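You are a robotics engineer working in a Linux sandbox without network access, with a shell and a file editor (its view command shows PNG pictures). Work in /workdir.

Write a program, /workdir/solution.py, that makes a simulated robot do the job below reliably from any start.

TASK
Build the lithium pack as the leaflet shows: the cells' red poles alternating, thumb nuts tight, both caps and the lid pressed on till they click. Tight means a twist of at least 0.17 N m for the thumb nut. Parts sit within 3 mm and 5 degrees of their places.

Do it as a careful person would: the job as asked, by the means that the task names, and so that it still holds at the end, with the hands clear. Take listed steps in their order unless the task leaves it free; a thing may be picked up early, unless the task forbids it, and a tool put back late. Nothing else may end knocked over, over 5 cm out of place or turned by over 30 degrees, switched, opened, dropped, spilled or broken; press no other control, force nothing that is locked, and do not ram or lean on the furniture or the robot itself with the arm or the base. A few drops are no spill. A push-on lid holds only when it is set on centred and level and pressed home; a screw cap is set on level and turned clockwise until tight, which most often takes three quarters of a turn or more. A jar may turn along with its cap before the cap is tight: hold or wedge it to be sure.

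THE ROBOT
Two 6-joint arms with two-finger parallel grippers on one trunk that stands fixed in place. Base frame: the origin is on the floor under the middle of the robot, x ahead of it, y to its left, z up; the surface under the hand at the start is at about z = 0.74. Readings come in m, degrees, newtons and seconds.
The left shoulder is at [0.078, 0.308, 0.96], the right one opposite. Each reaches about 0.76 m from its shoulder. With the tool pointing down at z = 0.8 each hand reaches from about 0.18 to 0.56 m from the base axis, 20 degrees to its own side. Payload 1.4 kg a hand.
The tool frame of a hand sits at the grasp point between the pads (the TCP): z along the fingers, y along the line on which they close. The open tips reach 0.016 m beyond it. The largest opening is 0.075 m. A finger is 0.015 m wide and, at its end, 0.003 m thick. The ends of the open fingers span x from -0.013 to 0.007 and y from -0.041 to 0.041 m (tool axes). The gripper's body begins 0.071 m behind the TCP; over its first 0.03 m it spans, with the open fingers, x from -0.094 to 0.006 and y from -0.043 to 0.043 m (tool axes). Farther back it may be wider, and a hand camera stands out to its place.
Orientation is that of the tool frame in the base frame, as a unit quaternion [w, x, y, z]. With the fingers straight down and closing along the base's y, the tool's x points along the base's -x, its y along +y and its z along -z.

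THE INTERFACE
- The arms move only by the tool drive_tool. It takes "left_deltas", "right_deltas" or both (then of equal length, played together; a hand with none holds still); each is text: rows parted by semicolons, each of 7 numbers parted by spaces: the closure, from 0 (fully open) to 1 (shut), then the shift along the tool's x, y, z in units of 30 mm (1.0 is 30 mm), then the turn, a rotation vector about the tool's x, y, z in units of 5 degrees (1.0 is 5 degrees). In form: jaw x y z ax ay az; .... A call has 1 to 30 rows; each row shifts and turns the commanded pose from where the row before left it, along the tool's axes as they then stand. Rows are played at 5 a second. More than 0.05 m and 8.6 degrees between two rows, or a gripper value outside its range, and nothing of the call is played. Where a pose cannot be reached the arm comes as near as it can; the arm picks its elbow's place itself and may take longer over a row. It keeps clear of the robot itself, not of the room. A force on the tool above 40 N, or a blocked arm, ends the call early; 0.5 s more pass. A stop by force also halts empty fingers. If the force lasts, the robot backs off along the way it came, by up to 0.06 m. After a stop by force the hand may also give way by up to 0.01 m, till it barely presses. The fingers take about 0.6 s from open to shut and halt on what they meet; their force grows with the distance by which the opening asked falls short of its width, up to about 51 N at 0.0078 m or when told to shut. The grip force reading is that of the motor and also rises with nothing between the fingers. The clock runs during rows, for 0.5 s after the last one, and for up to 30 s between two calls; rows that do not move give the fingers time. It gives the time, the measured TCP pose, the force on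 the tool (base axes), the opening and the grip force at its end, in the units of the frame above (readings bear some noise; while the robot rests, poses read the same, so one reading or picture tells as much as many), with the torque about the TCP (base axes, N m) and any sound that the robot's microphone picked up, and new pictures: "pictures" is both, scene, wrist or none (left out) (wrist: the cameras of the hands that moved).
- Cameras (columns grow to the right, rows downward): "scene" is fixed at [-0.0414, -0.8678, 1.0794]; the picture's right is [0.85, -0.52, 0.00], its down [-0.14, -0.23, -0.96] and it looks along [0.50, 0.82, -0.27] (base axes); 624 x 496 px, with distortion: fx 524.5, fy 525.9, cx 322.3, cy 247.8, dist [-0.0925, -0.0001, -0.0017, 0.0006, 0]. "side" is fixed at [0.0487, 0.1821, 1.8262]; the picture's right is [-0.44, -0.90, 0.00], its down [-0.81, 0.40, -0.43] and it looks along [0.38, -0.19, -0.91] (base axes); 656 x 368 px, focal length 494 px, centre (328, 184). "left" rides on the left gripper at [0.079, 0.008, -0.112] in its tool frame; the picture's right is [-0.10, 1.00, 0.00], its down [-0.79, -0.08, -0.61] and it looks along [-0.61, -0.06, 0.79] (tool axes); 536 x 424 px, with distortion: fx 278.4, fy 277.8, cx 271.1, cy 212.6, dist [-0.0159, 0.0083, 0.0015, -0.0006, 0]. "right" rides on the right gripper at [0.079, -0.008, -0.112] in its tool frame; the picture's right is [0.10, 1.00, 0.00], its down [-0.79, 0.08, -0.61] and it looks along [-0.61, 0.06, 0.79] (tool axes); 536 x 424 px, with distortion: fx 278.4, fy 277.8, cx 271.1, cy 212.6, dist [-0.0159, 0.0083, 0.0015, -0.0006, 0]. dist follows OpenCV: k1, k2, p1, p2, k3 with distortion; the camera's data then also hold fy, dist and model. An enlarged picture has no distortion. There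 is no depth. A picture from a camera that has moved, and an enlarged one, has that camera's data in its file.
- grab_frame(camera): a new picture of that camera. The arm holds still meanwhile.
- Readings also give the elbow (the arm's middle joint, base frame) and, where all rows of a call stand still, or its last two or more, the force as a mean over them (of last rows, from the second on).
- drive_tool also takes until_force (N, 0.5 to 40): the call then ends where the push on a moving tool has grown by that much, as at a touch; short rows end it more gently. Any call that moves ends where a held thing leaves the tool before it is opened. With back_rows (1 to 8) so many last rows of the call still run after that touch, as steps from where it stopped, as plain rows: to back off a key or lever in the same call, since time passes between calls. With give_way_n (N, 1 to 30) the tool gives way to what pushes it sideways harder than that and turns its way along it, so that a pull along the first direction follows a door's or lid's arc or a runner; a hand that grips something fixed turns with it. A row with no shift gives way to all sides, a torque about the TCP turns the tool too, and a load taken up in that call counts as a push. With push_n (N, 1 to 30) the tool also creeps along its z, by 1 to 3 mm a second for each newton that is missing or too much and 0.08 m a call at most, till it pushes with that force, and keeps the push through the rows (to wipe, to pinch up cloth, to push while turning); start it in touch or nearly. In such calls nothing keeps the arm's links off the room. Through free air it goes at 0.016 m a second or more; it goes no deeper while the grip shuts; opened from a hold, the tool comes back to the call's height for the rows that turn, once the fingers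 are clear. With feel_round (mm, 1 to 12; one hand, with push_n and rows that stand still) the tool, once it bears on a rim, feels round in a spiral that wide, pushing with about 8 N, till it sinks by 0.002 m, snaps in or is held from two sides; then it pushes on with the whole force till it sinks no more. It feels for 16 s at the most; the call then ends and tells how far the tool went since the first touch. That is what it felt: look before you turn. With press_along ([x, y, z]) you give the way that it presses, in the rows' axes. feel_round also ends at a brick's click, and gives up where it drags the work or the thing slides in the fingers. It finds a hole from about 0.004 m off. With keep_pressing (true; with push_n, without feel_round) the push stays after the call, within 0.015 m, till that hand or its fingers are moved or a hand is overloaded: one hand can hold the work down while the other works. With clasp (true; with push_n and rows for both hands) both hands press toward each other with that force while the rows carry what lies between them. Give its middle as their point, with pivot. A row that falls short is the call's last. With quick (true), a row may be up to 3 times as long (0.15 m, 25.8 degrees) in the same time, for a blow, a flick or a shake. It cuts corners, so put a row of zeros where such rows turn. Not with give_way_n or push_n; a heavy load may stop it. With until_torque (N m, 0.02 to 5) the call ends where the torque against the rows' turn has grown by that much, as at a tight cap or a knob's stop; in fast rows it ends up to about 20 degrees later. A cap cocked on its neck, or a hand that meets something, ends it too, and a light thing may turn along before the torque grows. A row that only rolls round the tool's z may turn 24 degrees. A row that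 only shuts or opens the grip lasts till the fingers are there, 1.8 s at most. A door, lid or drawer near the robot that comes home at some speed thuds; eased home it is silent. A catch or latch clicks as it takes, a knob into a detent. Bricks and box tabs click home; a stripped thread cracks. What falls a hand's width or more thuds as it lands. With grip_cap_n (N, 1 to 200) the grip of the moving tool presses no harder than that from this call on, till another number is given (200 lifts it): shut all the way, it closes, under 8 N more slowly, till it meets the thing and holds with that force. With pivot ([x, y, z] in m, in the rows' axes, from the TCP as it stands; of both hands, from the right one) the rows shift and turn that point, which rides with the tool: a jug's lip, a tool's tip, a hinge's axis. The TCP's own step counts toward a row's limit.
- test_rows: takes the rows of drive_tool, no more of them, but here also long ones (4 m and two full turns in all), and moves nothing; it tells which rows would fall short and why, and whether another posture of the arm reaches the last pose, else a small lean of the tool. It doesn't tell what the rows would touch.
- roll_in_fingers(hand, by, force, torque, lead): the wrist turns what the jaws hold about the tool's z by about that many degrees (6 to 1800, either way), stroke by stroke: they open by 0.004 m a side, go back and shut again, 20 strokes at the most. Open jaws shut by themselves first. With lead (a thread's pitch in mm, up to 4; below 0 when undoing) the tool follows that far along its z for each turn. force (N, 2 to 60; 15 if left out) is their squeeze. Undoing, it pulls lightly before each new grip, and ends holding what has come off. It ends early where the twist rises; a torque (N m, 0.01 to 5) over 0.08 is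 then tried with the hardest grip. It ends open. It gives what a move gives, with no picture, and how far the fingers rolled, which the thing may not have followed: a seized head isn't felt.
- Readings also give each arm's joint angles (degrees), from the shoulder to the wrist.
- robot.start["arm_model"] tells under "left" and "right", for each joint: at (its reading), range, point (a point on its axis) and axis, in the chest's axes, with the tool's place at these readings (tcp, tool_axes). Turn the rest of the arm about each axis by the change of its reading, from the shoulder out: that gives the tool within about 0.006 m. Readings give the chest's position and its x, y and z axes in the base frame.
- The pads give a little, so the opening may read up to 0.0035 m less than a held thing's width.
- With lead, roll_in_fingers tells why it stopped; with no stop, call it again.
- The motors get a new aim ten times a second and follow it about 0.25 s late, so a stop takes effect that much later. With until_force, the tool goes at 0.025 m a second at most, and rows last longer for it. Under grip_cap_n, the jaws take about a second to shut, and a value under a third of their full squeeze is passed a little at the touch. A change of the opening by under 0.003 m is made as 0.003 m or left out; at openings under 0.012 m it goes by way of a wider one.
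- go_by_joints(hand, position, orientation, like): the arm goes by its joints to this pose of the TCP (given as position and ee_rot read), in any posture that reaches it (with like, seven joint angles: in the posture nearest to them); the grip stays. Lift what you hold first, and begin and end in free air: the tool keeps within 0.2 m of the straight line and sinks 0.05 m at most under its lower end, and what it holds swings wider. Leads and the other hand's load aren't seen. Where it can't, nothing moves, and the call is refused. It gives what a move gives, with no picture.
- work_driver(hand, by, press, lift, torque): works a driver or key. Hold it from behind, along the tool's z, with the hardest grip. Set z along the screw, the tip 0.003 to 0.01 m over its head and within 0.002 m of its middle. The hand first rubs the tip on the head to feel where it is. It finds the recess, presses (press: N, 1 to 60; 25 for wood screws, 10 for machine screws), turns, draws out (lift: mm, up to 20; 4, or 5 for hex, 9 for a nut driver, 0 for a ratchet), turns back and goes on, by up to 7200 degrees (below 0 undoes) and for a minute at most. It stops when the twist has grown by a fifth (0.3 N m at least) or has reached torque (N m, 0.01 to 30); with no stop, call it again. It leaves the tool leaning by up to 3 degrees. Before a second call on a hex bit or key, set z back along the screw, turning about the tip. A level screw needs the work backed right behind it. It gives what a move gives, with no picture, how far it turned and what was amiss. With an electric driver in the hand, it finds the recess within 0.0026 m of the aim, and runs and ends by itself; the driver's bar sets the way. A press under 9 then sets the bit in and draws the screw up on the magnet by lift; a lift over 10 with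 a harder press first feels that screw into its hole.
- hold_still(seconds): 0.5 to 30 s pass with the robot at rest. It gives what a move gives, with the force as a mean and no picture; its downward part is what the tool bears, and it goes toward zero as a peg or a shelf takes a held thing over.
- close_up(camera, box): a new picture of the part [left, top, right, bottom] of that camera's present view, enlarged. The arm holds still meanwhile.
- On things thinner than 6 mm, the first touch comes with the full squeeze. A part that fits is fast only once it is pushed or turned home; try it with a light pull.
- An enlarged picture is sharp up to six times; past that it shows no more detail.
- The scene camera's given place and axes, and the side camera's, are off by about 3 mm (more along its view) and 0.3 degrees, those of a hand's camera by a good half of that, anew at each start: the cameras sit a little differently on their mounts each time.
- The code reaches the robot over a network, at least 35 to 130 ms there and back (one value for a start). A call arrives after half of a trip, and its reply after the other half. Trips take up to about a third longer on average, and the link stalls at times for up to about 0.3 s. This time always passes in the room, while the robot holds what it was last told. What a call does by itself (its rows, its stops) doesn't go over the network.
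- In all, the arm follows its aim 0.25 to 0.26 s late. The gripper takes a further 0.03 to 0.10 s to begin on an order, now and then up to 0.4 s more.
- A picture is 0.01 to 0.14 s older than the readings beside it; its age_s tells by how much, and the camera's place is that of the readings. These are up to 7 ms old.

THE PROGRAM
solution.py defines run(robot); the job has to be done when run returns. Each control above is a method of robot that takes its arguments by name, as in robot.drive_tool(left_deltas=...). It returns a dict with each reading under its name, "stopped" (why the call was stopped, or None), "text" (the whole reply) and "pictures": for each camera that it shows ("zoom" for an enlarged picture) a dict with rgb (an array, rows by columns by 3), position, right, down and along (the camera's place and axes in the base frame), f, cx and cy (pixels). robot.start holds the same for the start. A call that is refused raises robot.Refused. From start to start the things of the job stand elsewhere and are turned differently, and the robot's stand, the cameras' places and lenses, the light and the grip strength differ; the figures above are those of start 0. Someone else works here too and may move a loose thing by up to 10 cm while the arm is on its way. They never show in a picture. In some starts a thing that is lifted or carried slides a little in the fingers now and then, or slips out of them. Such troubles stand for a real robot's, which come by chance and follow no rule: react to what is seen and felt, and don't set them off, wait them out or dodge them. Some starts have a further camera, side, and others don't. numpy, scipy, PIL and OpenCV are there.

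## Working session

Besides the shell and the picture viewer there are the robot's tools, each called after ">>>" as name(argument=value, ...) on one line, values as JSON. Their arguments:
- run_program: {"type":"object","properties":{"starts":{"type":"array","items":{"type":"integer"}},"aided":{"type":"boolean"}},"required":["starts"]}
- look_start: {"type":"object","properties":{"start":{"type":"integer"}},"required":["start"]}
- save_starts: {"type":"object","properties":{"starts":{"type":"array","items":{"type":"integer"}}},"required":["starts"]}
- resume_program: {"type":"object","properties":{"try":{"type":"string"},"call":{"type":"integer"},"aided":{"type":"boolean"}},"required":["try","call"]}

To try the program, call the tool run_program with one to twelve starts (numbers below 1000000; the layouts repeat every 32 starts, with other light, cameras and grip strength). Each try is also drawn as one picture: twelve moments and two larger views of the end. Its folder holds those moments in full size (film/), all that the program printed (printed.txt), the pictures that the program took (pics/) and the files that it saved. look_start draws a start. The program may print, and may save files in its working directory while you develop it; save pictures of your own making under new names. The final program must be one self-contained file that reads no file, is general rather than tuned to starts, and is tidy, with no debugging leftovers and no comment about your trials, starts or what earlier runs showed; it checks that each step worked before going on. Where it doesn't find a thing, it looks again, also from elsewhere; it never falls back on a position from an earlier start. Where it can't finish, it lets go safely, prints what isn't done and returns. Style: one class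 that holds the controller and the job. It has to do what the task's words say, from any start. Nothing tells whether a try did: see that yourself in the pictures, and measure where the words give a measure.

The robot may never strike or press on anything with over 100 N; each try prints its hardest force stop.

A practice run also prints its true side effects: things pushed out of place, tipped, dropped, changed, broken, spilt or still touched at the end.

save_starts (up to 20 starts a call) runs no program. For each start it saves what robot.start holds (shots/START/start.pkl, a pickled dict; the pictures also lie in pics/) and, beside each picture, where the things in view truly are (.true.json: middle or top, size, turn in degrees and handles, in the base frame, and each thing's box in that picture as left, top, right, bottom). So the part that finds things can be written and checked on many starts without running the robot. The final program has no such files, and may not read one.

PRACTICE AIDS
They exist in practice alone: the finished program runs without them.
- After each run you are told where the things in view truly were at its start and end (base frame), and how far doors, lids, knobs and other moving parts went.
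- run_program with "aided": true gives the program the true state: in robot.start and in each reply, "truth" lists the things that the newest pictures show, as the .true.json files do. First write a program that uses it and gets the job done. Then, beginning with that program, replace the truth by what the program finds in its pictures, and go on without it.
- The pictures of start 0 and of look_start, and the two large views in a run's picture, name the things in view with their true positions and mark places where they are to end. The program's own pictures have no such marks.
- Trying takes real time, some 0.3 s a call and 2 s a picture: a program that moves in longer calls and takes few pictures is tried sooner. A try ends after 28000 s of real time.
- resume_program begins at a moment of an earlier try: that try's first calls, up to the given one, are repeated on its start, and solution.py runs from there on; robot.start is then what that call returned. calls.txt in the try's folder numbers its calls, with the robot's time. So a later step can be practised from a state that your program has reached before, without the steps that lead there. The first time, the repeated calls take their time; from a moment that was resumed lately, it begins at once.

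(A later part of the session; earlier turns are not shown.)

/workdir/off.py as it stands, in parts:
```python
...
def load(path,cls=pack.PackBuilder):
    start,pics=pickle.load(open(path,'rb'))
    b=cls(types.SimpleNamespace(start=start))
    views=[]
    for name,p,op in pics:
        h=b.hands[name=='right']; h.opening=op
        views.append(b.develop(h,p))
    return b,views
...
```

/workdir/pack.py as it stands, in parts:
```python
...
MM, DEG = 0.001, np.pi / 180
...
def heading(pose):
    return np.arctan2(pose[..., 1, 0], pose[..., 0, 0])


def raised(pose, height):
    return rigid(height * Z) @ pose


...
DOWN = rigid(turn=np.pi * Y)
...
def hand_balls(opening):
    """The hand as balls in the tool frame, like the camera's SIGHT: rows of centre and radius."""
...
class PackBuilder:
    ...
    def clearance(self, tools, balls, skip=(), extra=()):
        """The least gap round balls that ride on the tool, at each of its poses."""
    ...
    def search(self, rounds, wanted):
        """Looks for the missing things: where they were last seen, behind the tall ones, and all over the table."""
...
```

```bash
cd /workdir && cat > t36.py <<'EOF'
from off import *
import re,collections
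np.set_printoptions(precision=0,suppress=True,linewidth=200)
base,out=pickle.load(open('runs/026_start2/probe.pkl','rb'))
print(collections.Counter(re.sub(r'[0-9.]+','N',o[3])[:110] for o in out).most_common(8))
b,_=pickle.load(open('tmp/made0.pkl','rb'))
for t in b.things: t.known=False
pack.TABLE=0.6
rows=[]
for top,low,J,t in out:
    m=re.search(r'short: row (\d+) \(row \d+: (.*?); short by ([0-9.]+) m',t)
    if m and m[1]!='7' or 'REFUSED' in t or ('short' in t and not m): continue
    end=raised(low,float(m[3])) if m else low
    c=b.clearance(end[None],hand_balls(0.034))[0]
    rows.append((bool(m),c/MM,end[0,3]/MM,end[1,3]/MM,end[2,3]/MM,np.degrees(heading(end@DOWN)),np.degrees(np.arcsin(-end[2,0])),m[2][-14:] if m else ''))
hit=sorted([r for r in rows if r[0]],key=lambda r:-r[1]); free=sorted([r for r in rows if not r[0]],key=lambda r:r[1])
print(len(hit),len(free)); print('hit clearances',np.array([r[1] for r in hit]))
for r in hit[:14]: print(np.array(r[1:7]),r[7])
print('free clearances',np.array([r[1] for r in free[:25]]))
EOF
python3 t36.py
```

```text
[("left hand would fall short: row N (row N: the arm would meet the robot's body; short by N m and N degrees; no ", 162), ('every row is in reach', 77), ("left hand would fall short: row N (row N: the arm would meet the robot's body; short by N m and N degrees; ano", 10), ("left hand would fall short: row N, N (row N: the arm would meet the robot's body; short by N m and N degrees; ", 9), ("left hand would fall short: row N, N, N (row N: the arm would meet the robot's body; short by N m and N degree", 1), ('left hand would fall short: row N (row N: the arm would meet the other arm; short by N m and N degrees; no cle', 1)]
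173 77
hit clearances [ 37.  34.  27.  26.  26.  25.  24.  24.  24.  24.  24.  24.  24.  24.  24.  23.  23.  23.  23.  23.  23.  22.  22.  22.  22.  22.  22.  22.  22.  22.  22.  22.  22.  21.  21.  21.  21.  21.  21.
  21.  21.  21.  21.  21.  21.  21.  21.  21.  21.  20.  20.  20.  20.  20.  20.  20.  20.  20.  20.  20.  20.  19.  19.  19.  19.  19.  19.  19.  19.  19.  19.  19.  19.  19.  18.  18.  18.  18.
  17.  17.  17.  17.  17.  17.  16.  16.  16.  15.  15.  14.  14.  14.  14.  14.  14.  14.  13.  13.  13.  13.  13.  13.  13.  13.  12.  12.  12.  12.  12.  12.  12.  12.  12.  12.  12.  12.  11.
  11.  11.  11.  11.  10.  10.  10.  10.  10.   9.   9.   9.   9.   9.   8.   8.   8.   8.   8.   8.   7.   7.   7.   6.   5.   5.   5.   5.   5.   4.   3.   3.   2.  -1.  -2.  -3.  -4.  -6.  -6.
  -7.  -7. -10. -11. -13. -14. -14. -15. -16. -17. -20. -20. -21. -21. -24. -32. -50.]
[ 37. 225. 489. 877. -91. -40.] e robot's body
[ 34. 179. 121. 893. 169. -40.] e robot's body
[  27.  250.   80.  795. -118.   10.] e robot's body
[  26.  229.  245.  842. -100.  -20.] e robot's body
[  26.  201. -183.  877. -100.   20.] e robot's body
[ 25. 201. 198. 875. -92.  45.] e robot's body
[  24.  232.  315.  804. -104.   10.] e robot's body
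[  24.  198. -178.  876. -127.   45.] e robot's body
[ 24. 202. 395. 875. -83. -20.] e robot's body
[  24.  246.  -69.  783. -148.   20.] e robot's body
[ 24. 200. -53. 875. -73.  20.] e robot's body
[ 24. 200.  -1. 875. -63.   0.] e robot's body
[ 24. 195. 441. 877. 120.  10.] e robot's body
[  24.  195. -112.  875.  -73.   45.] e robot's body
free clearances [-26. -19. -18. -13. -10.  -7.  -5.  -4.  -2.  -2.   1.   3.   4.   4.   5.   7.   8.   9.   9.  10.  11.  12.  15.  15.  15.]
```

```bash
cd /workdir && ls && ls src && wc -l src/* && cat src/10_head.py src/20_colour.py src/30_shapes.py src/35_job.py
```

```text
__pycache__
dev.py
dev_solution.py
devrun.py
ev.py
kin.py
lab
lg.sh
make.sh
mont.py
off.py
pack.py
pics
runs
shots
sl.sh
solution.py
src
st.py
start0
t1.py
t10.py
t11.py
t12.py
t13.py
t14.py
t2.py
t20.py
t21.py
t22.py
t23.py
t3.py
t30.py
t31.py
t32.py
t33.py
t34.py
t35.py
t36.py
t4.py
t5.py
t6.py
t7.py
t8.py
t9.py
tmp
10_head.py
20_colour.py
30_shapes.py
35_job.py
40_picture.py
60_class.py
70_motion.py
75_plan.py
80_job.py
90_run.py
  130 src/10_head.py
   41 src/20_colour.py
  168 src/30_shapes.py
   46 src/35_job.py
  122 src/40_picture.py
  450 src/60_class.py
  154 src/70_motion.py
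  152 src/75_plan.py
  347 src/80_job.py
    3 src/90_run.py
 1613 total
"""Builds the lithium pack of the leaflet, guided by the two hand cameras.

Every part has a solid model that is fitted to the edges in the pictures.  One Kalman
filter holds the parts' poses together with the arms' errors (joint offsets, sag, camera
mounts), so each picture tells both where the parts are and where the hand truly is.
The job is a list of transfers: choose a hand and a grasp, look, pick, line up, set down, check.
"""
from itertools import product
from operator import attrgetter
from types import SimpleNamespace as Record

import cv2
import numpy as np
from numpy.linalg import inv, norm, solve
from scipy.spatial.transform import Rotation

MM, DEG = 0.001, np.pi / 180
TABLE = 0.74
X, Y, Z = np.eye(3)


# ---------------------------------------------------------------- rigid motions

def rigid(shift=(0, 0, 0), turn=(0, 0, 0)):
    """4x4 poses from shifts and rotation vectors."""
    shift, turn = np.broadcast_arrays(np.asarray(shift, float), np.asarray(turn, float))
    pose = np.zeros(shift.shape[:-1] + (4, 4))
    pose[..., :3, :3] = Rotation.from_rotvec(turn.reshape(-1, 3).copy()).as_matrix().reshape(shift.shape + (3,))
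    pose[..., :3, 3], pose[..., 3, 3] = shift, 1
    return pose


def motion(step):
    return rigid(step[..., :3], step[..., 3:])


def twist(pose):
    """Shift and rotation vector of a pose; the inverse of motion()."""
    return np.r_[pose[:3, 3], Rotation.from_matrix(pose[:3, :3]).as_rotvec()]


def adjoint(pose):
    """Carries a small motion from a pose's own axes over to its parent's."""
    axes = pose[:3, :3]
    return np.block([[axes, np.cross(pose[:3, 3], axes.T).T], [0 * axes, axes]])


def apply(pose, points):
    return points @ np.swapaxes(pose[..., :3, :3], -1, -2) + pose[..., None, :3, 3]


def planar(x, y, z=0.0, yaw=0.0):
    return rigid(np.stack(np.broadcast_arrays(x, y, z), -1), np.multiply.outer(yaw, Z))


def heading(pose):
    return np.arctan2(pose[..., 1, 0], pose[..., 0, 0])


def raised(pose, height):
    return rigid(height * Z) @ pose


def blend(first, last, shares):
    """Poses on the straight way between two."""
    return first @ motion(np.multiply.outer(shares, twist(inv(first) @ last)))


def scatter(*sigmas):
    """A covariance from six standard deviations, in mm and degrees."""
    return np.diag(np.square(np.array(sigmas) * np.repeat([MM, DEG], 3)))


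# ---------------------------------------------------------------- the arm

DOWN = rigid(turn=np.pi * Y)
LINKS = [((0, 0, 0), Z), ((0.02, 0, 0), Y), ((0, 0, 0.264), Y), ((0.245, 0, 0.06), Y),
         ((0, 0, -0.074), X), ((0, 0, 0), Z)]
AXES = np.array([axis for _, axis in LINKS])
FLANGE = DOWN @ rigid((0.044, 0, 0.1663))
LIMITS = np.array([[-140, -80, -68, -178, -80, -118], [140, 118, 85, -2, 80, 118]]) * DEG
SOFT_ENDS = np.array([1, 1, 1, 0, 1, -0.1])
STIFFNESS = np.array([80, 75, 70, 15, 11, 11])


def chain(base, joints):
    """The frames of the six joints and, last, of the tool."""
    frames = [rigid(base)]
    for k, (shift, axis) in enumerate(LINKS):
        frames.append(frames[-1] @ rigid(shift, joints[..., k, None] * axis))
    return np.stack(frames[1:] + [frames[-1] @ FLANGE], -3)


def joints_for(base, pose):
    """Joint angles for a tool pose; they leave LIMITS where it is out of reach."""
    wrist = pose @ inv(FLANGE)
    x, y, z = np.moveaxis(wrist[..., :3, 3] - base, -1, 0)
    swing = np.arctan2(y, x)
    ahead = np.cos(swing)[..., None] * wrist[..., 0, :3] + np.sin(swing)[..., None] * wrist[..., 1, :3]
    aside = np.cos(swing)[..., None] * wrist[..., 1, :3] - np.sin(swing)[..., None] * wrist[..., 0, :3]
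    pitch = np.arctan2(ahead[..., 2], wrist[..., 2, 2])
    upper, fore, drop = norm(LINKS[2][0]), norm(LINKS[3][0]), norm(LINKS[4][0])
    out, up = np.hypot(x, y) - LINKS[1][0][0] + drop * np.sin(pitch), z + drop * np.cos(pitch)
    span = np.hypot(out, up)
    shoulder = np.arctan2(out, up) - np.arccos(np.clip((upper**2 + span**2 - fore**2) / (2 * upper * span), -1, 1))
    elbow = (np.arccos(np.clip((span**2 - upper**2 - fore**2) / (2 * upper * fore), -1, 1))
             - np.arctan2(LINKS[3][0][0], LINKS[3][0][2]))
    return np.stack([swing, shoulder, elbow, pitch - shoulder - elbow, -np.arcsin(np.clip(aside[..., 2], -1, 1)),
                     np.arctan2(aside[..., 0], aside[..., 1])], -1)


def leeway(joints):
    """How far the nearest joint is from its end."""
    return np.minimum(joints - LIMITS[0], LIMITS[1] - joints).min(-1)


def torques(frames, point, weight):
    """What a weight at a point puts on each joint."""
    axes = (frames[..., :6, :3, :3] @ AXES[..., None])[..., 0]
    return -weight * np.cross(axes, point[..., None, :] - frames[..., :6, :3, 3])[..., 2]


def own_torques(frames):
    """What the arm's own weight puts on each joint."""
    at = frames[..., :3, 3]
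    lumps = [((at[..., 1, :] + at[..., 2, :]) / 2, 8.8, 1), ((at[..., 2, :] + at[..., 3, :]) / 2, 6.9, 2),
             (at[..., 4, :] + 0.04 * frames[..., 4, :3, 0], 4.9, 3), (at[..., 5, :] - 0.065 * frames[..., 5, :3, 2], 8.8, 5)]
    return sum(torques(frames, point, weight) * (np.arange(6) <= last) for point, weight, last in lumps)


# ---------------------------------------------------------------- colours

# Paints as mixtures over (log red/green, log blue/green, log brightness), relative to the table: mean, spread.
COLOURS = {
    "table": [(0.00, 0.00, 0.00, 0.022, 0.03, 0.19), (0.04, -0.04, -0.32, 0.025, 0.035, 0.23)],
    "blue": [(-0.06, 0.21, -0.08, 0.04, 0.045, 0.2), (-0.18, 0.37, -0.17, 0.06, 0.06, 0.26), (-0.37, 0.53, -0.19, 0.08, 0.07, 0.26)],
    "red": [(0.35, 0.11, 0.08, 0.12, 0.035, 0.16), (0.85, 0.12, -0.05, 0.2, 0.05, 0.18), (0.70, 0.00, -0.53, 0.16, 0.05, 0.2)],
    "dark": [(0.02, 0.01, -1.25, 0.03, 0.05, 0.26), (-0.02, 0.12, -0.86, 0.03, 0.045, 0.27), (-0.02, 0.13, -0.45, 0.03, 0.04, 0.2)],
    "yellow": [(0.17, -0.55, -0.29, 0.05, 0.08, 0.23), (0.15, -0.38, -0.35, 0.035, 0.07, 0.23), (0.03, -0.31, 0.05, 0.035, 0.08, 0.19)],
    "brown": [(0.36, -0.20, -0.28, 0.06, 0.035, 0.27), (0.47, -0.25, -0.54, 0.06, 0.04, 0.2), (0.20, -0.16, -0.25, 0.04, 0.045, 0.3)],
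    "orange": [(0.62, -0.47, -0.19, 0.05, 0.06, 0.28), (0.53, -0.39, 0.04, 0.05, 0.07, 0.18)],
    "white": [(-0.04, 0.10, 0.25, 0.022, 0.03, 0.17), (0.00, 0.09, -0.12, 0.03, 0.03, 0.22)],
    "green": [(-0.18, 0.02, -0.61, 0.05, 0.06, 0.28), (-0.59, 0.02, -0.41, 0.14, 0.04, 0.2), (-0.44, -0.04, -0.81, 0.15, 0.04, 0.18)],
}
PAINTS = list(COLOURS)
LEVELS, DIMMEST, BRIGHTEST = 64, np.log(0.08), np.log(2.4)


def colour_table():
    """For each quantised colour, how well each paint explains it (0 to 1)."""
    level = DIMMEST + (np.arange(LEVELS, dtype=np.float32) + 0.5) / LEVELS * (BRIGHTEST - DIMMEST)
    red, green, blue = (axis.ravel() for axis in np.meshgrid(level, level, level, indexing="ij"))
    features = np.c_[red - green, blue - green, np.maximum(np.maximum(red, green), blue)].astype(np.float32)
    odds = np.zeros((len(features), len(PAINTS)), np.float32)
    for k, paint in enumerate(PAINTS):
        for mean, spread in np.float32(COLOURS[paint]).reshape(-1, 2, 3):
            odds[:, k] += (1 + np.square((features - mean) / spread).sum(1) / 5) ** -4 / spread.prod()
    return (odds / (odds.max(1, keepdims=True) + 1)) ** 0.7


LIKENESS = colour_table()


def shades(rgb, table_colour):
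    """Each pixel's row in LIKENESS."""
    level = np.log(np.arange(256)[:, None] / table_colour + np.exp(DIMMEST))
    level = np.clip((level - DIMMEST) / (BRIGHTEST - DIMMEST) * LEVELS, 0, LEVELS - 1).astype(np.int32)
    smooth = cv2.GaussianBlur(rgb, (0, 0), 0.7)
    return (level[smooth[..., 0], 0] * LEVELS + level[smooth[..., 1], 1]) * LEVELS + level[smooth[..., 2], 2]


# ---------------------------------------------------------------- shapes (mm; origin under the middle)

def prism(low, high, paint):
    """A convex solid between two polygons: corners, face planes, and edges with their two faces."""
    corners, n = np.vstack([low, high]) * MM, len(low)
    i, j = np.arange(n), np.roll(np.arange(n), -1)
    normals = np.vstack([np.cross(corners[j + n] - corners[i], corners[i + n] - corners[j]),
                         np.cross(corners[i], corners[j]).sum(0), np.cross(corners[i + n], corners[j + n]).sum(0)])
    middles = np.vstack([(corners[i] + corners[j] + corners[i + n] + corners[j + n]) / 4, corners[0], corners[n]])
    normals *= (np.sign(((middles - corners.mean(0)) * normals).sum(1)) / norm(normals, axis=1))[:, None]
    edges = np.vstack([np.c_[i, j, i, 0 * i + n], np.c_[i + n, j + n, i, 0 * i + n + 1], np.c_[j, j + n, j, i]])
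    facets = np.vstack([np.c_[i, j, j + n, i], np.c_[i, j + n, i + n, i], np.c_[0 * i, i, j, 0 * i + n],
                        np.c_[0 * i + n, i + n, j + n, 0 * i + n + 1]])
    return Record(corners=corners, normals=normals, offsets=(middles * normals).sum(1), edges=edges,
                  facets=facets, paint=PAINTS.index(paint))


def rectangle(x0, x1, y0, y1, z):
    return np.array([(x0, y0, z), (x1, y0, z), (x1, y1, z), (x0, y1, z)])


def block(dx, dy, z0, z1, paint, x=0, y=0, taper=0):
    return prism(*(rectangle(x - dx / 2 + t, x + dx / 2 - t, y - dy / 2 + t, y + dy / 2 - t, z)
                   for z, t in ((z0, 0), (z1, taper))), paint)


def drum(width, z0, z1, paint, x=0, y=0, taper=0, sides=24):
    angle = np.arange(sides) * 2 * np.pi / sides
    return prism(*(np.c_[x + r * np.cos(angle), y + r * np.sin(angle), 0 * angle + z]
                   for z, r in ((z0, width / 2), (z1, width / 2 - taper))), paint)


def assemble(solids):
    """Joins solids into one shape, so that all its corners and edges are handled at once."""
    first = np.cumsum([0] + [len(s.corners) for s in solids])
    faces = np.cumsum([0] + [len(s.normals) for s in solids])
    return Record(solids=solids, first=first[:-1], corners=np.vstack([s.corners for s in solids]),
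                  normals=np.vstack([s.normals for s in solids]), offsets=np.concatenate([s.offsets for s in solids]),
                  edges=np.vstack([s.edges + [c, c, f, f] for s, c, f in zip(solids, first, faces)]))


def skin(solids, count=90):
    """Points spread over the outer surface, as rows of place, normal, area and paint."""
    dice, rows = np.random.default_rng(0), []
    for paint in {s.paint for s in solids}:
        mine = [s for s in solids if s.paint == paint]
        facets = np.vstack([s.corners[s.facets[:, :3]] for s in mine])
        normals = np.vstack([s.normals[s.facets[:, 3]] for s in mine])
        areas = norm(np.cross(facets[:, 1] - facets[:, 0], facets[:, 2] - facets[:, 0]), axis=1) / 2
        tries = 20 * count
        pick = dice.choice(len(areas), tries, p=areas / areas.sum())
        points = (dice.dirichlet(np.ones(3), tries)[..., None] * facets[pick]).sum(1)
        off = points + 0.6 * MM * normals[pick]
        outer = np.flatnonzero(~np.any([(off @ s.normals.T < s.offsets).all(1) for s in solids], 0))
        area = areas.sum() * len(outer) / tries
        kept = outer[:int(np.clip(area / 1e-4, count / 3, 3 * count)) if len(solids) > 3 else 2 * count]
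        rows.append(np.c_[points[kept], normals[pick[kept]], np.full((len(kept), 2), [area / len(kept), paint])])
    return np.vstack(rows)


def case_solids():
    solids = [block(188, 90, 4, 5, "dark")]
    for side in (-1, 1):
        for dx, dy, x, y in ((195.2, 4, 0, side * 46.6), (4, 89.2, side * 95.6, 0)):
            solids += [block(dx, dy, 1.2, 67, "dark", x, y), block(dx, dy, 67, 68, "dark", x, y, taper=1)]
        solids += [block(203, 3.9, 54, 57.5, "dark", 0, side * 50.55), block(3.9, 97.2, 54, 57.5, "dark", side * 99.55)]
        for x in BAYS:
            solids += [block(37, 4.1, 3, 66.7, "dark", x, side * 42.55), block(37, 4.1, 66.7, 68, "dark", x, side * 42.55, 1.3)]
    for k, x in enumerate(BAYS):
        solids += [block(30, 0.5, 17.7, 45.7, ("red", "dark")[k % 2], x, -48.85), block(16.6, 0.1, 29.7, 33.7, "white", x, -49.15)]
        solids += [block(4, 0.1, 23.4, 40, "white", x, -49.16)] * (k % 2 == 0)
    return solids


def cell_solids():
    solids = [block(36, 80, 1.5, 100, "blue"), block(32, 75.6, 100, 100.5, "white")]
    for side, paint in ((-1, "red"), (1, "dark")):
        solids += [block(29.6, 26.7, 100.5, 102.5, paint, 0, side * 24.5), drum(17, 102.5, 105, "white", 0, side * 25),
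                   drum(6, 105, 115, "white", 0, side * 25, sides=12)]
    return solids


def cap_solids(paint):
    return [drum(22, 0.8, 18.5, paint), drum(22, 18.5, 21, paint, taper=1), drum(20, 21, 22, paint, taper=2.5)]


def gripper_solids(opening):
    """The fingers and the part of the body that the hand camera sees."""
    half, solids = opening / MM / 2, []
    for side in (-1, 1):
        cuts = [rectangle(back, front, side * (half + inner), side * (half + outer), z) for back, front, inner, outer, z in
                ((-7, 5.2, 0.4, 3.25, 15.65), (-30.7, 5.7, 1.15, 7.5, -11), (-73.7, 6, 4.9, 26.6, -58))]
        solids += [prism(cuts[0], cuts[1], "dark"), prism(cuts[1], cuts[2], "dark")]
    return solids + [block(106, max(2 * half + 52, 96), -125, -57, "dark", -45)]


BAYS = (-75, -25, 25, 75)
SOLIDS = {
    "case": case_solids(),
    "cell": cell_solids(),
    "rack": [block(168, 100, 0.5, 8, "brown")] + [block(6, 96, 8, 20, "brown", x + dx) for x in (-55, 0, 55) for dx in (-10, 10)],
    "lid": [block(79.4, 14.4, 87.3, 111, "green")] + [block(189.5, 0.3, 3.1, 19.1, "green", 0, y) for y in (-52.8, 52.8)],
    "spacer": [block(12, 88, 0, 62, "yellow")],
    "bar": [block(72.4, 20.3, 0.5, 2, "brown"), block(17, 20.5, 2, 12.5, "orange"), block(17, 20.5, 12.5, 14, "orange", taper=1.5)]
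    + [drum(7, 2, 2.05, "table", x, sides=16) for x in (-25, 25)],
    "nut": [drum(15, 1, 13, "yellow"), drum(21.5, 13, 24, "yellow")],
    "red cap": cap_solids("red"),
    "black cap": cap_solids("dark"),
    "body": [block(330, 900, 785, 836, "dark")],
}
# How a kind is first spotted: its telling paint, the place of that patch and the patch's radius.
SIGNS = {"case": ("dark", (0, 0, 40), 50), "cell": ("red", (0, -24.5, 102.5), 14), "rack": ("yellow", (0, 0, 50), 50),
         "lid": ("green", (0, 0, 100), 22), "spacer": ("yellow", (0, 0, 35), 30), "bar": ("orange", (0, 0, 10), 10),
         "nut": ("yellow", (0, 0, 16), 11), "red cap": ("red", (0, 0, 12), 11), "black cap": ("dark", (0, 0, 12), 11)}
# What stands in the way of a hand: boxes of length, width, foot, top, x and y.
BOXES = {
    "case": [(203, 12, 0, 68, 0, y) for y in (-46.5, 46.5)] + [(8, 105, 0, 68, x, 0) for x in (-97.5, 97.5)],
    "cell": [(36, 80, 0, 104, 0, 0)] + [(6, 6, 104, 115, 0, y) for y in (-25, 25)],
    "rack": [(168, 100, 0, 20, 0, 0)],
    "lid": [(205, 107, 0, 87, 0, 0), (80, 14, 87, 111, 0, 0)],
    "spacer": [(12, 88, 0, 62, 0, 0)],
    "bar": [(72, 20, 0, 2, 0, 0), (17, 20, 2, 14, 0, 0)],
    "nut": [(20, 20, 0, 24, 0, 0)],
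    "red cap": [(20, 20, 0, 22, 0, 0)],
    "black cap": [(20, 20, 0, 22, 0, 0)],
    "pack": [(203, 105, 0, 68, 0, 0), (186, 80, 68, 135, 0, 0)],
    "body": [(334, 910, 530, 840, 0, 0), (120, 120, 700, 1700, 0, 0)] + [(120, 120, 800, 1400, 60, y) for y in (-300, 300)],
}
ROUND = ("nut", "red cap", "black cap")
SMALL = ROUND + ("bar",)


def hand_balls(opening):
    """The hand as balls in the tool frame, like the camera's SIGHT: rows of centre and radius."""
    half, balls = opening / MM / 2, []
    for z, back, thick in ((14, -7, 3.5), (8, -12, 4), (0, -19, 5), (-10, -28, 7), (-22, -39, 12), (-36, -52, 17), (-52, -68, 24)):
        for x in np.linspace(6 - thick / 2, back + thick / 2, 3 if z > -5 else 4):
            balls += [(x, side * (half + thick / 2), z, thick / 2) for side in (-1, 1)]
    wide = max(half + 12, 32)
    balls += [(x, y, -80, 16) for x in (-80, -55, -30, -8) for y in np.linspace(-wide, wide, 4)]
    balls += [(-44, 0, z, 36) for z in (-115, -150, -185)] + [(x, 0, -125, 8) for x in (10, 30, 50, 70)] + [(90, 0, -122, 22)]
    return np.array(balls) * MM


SIGHT = np.linspace((0.079, 0, -0.112, 0.004), (0.012, 0, -0.002, 0.004), 12)


def box_points(boxes):
    """A held thing as points along the edges of its boxes."""
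    points = []
    for dx, dy, z0, z1, x, y in boxes:
        steps = [np.linspace(a, b, int((b - a) / 25) + 2) for a, b in ((x - dx / 2, x + dx / 2), (y - dy / 2, y + dy / 2), (z0, z1))]
        points += [p for p in product(*steps) if sum(v in (s[0], s[-1]) for v, s in zip(p, steps)) >= 2]
    return np.array(points) * MM


def footprint(kind):
    """Half the length and width that a kind takes up on the table."""
    return np.max([(abs(x) + dx / 2, abs(y) + dy / 2) for dx, dy, _, _, x, y in BOXES[kind]], 0) * MM


def apart(kind, poses, other_kind, other_pose):
    """The gap between two footprints on the table."""
    between = inv(other_pose) @ poses
    axes, shift, mine, other = between[..., :2, :2], between[..., :2, 3], footprint(kind), footprint(other_kind)
    return np.maximum(abs(shift) - other - abs(axes) @ mine, abs(shift[..., None, :] @ axes)[..., 0, :] - mine - other @ abs(axes)).max(-1)


# ---------------------------------------------------------------- the pack, and how its parts are gripped

STOCK = {"case": 1, "rack": 1, "cell": 4, "lid": 1, "spacer": 3, "bar": 3, "nut": 6, "red cap": 1, "black cap": 1}
FLOOR = 5
STUDS = np.array([[0, -25, 105], [0, 25, 105]]) * MM
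# The leaflet's steps: kind, and x, y, z (mm) and yaw in the case.  The marks are on its -y wall, with + at the -x end.
LEAFLET = ([("spacer", x, 0, FLOOR, 0) for x in (-50, 0, 50)]
           + [("cell", x, 0, FLOOR, yaw) for x, yaw in ((-75, 0), (25, 0), (-25, 180), (75, 180))]
           + [("bar", x, y, FLOOR + 105, 0) for x, y in ((-50, 25), (0, -25), (50, 25))]
           + [("nut", x, y, FLOOR + 107, 0) for x, y in ((-75, 25), (-25, 25), (-25, -25), (25, -25), (25, 25), (75, 25))]
           + [("red cap", -75, -25, FLOOR + 105, 0), ("black cap", 75, -25, FLOOR + 105, 0), ("lid", 0, 0, 57.5, 0)])


def grip(sides, tip, bite, turns, gap=5, entry=0, rise=0, weight=0.0, tilts=(0, 10, 20, 30, 40, 50), skews=((0, 0),)):
    """A kind's grasps, from its sides (yaw, width, cost, x, y) and the fingertips' height and bite on it.

    It looks the same in so many turns.  The fingers open by gap on each side.  Its seat takes it from entry
    above, and it clears the pack at rise.  Where it is hard to reach, the closing fingers may skew and lean it."""
    grasps = [Record(pose=planar(x * MM, y * MM, (tip + bite / 2 * np.cos(tilt * DEG) + 5 * np.sin(tilt * DEG)) * MM, yaw * DEG)
                     @ rigid(turn=-tilt * DEG * Y) @ DOWN @ rigid((bite / 2 - 16) * MM * Z),
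                     width=width * MM, tilt=tilt, cost=cost) for yaw, width, cost, x, y in sides for tilt in tilts]
    middle = rigid((tip + bite / 2) * MM * Z)
    return Record(grasps=grasps, turns=planar(0, 0, 0, np.arange(turns) * 2 * np.pi / turns), bite=bite * MM, gap=gap * MM,
                  entry=entry * MM, rise=max(entry + 10, rise) * MM, weight=weight,
                  skews=[middle @ rigid(turn=skew * DEG * Z) @ rigid(turn=lean * DEG * Y) @ inv(middle) for skew, lean in skews],
                  **{name + "s": np.array([getattr(g, name) for g in grasps]) for name in ("pose", "width", "tilt", "cost")})


GRIPS = {
    "case": grip([(yaw, 8, 0, 97.5, 0) for yaw in (90, -90)] + [(yaw, 12, 1, x, 46.5) for yaw in (0, 180) for x in (-25, 25)],
                 48, 20, 2, gap=8, tilts=(0, 15, 30)),
    "spacer": grip([(90, 12, 0, 0, 0)], 42, 20, 2, gap=7, entry=64),
    "cell": grip([(yaw, 36, 0, 0, 0) for yaw in (90, -90)], 73, 27, 1, gap=4, entry=64, rise=120, weight=5.7,
                 skews=list(product((0, 20, -20), (0, 10, -10, 20, -20)))),
    "bar": grip([(90, 17, 0, 0, 0), (0, 20.5, 2.5, 0, 0)], 3.5, 10, 2, entry=10, skews=[(skew, 0) for skew in (0, 20, -20)]),
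    "nut": grip([(0, 21.5, 0, 0, 0)], 15, 9, 24, entry=8.5),
    "red cap": grip([(0, 22, 0, 0, 0)], 8, 14, 24, entry=10),
    "black cap": grip([(0, 22, 0, 0, 0)], 8, 14, 24, entry=10),
    "lid": grip([(0, 14.4, 0, 0, 0)], 90, 21, 2, gap=7, entry=11, rise=85, weight=1.5, tilts=(0, 10, 20, 30, 40, 50, 60),
                skews=[(skew, 0) for skew in (0, 20, -20, 35, -35, 50, -50)]),
}
CLICKING, TIGHT, HOVER = ("red cap", "black cap", "lid"), 0.22, 0.006
ROUND_ABOUT = [radius * MM * np.array([np.cos(2.4 * k), np.sin(2.4 * k), 0]) for k, radius in enumerate((0, 0, 0, 1, 1, 1, 1.5, 1.5, 2, 2))]
ON_NUT = raised(GRIPS["nut"].poses[0], 1.5 * MM)
```

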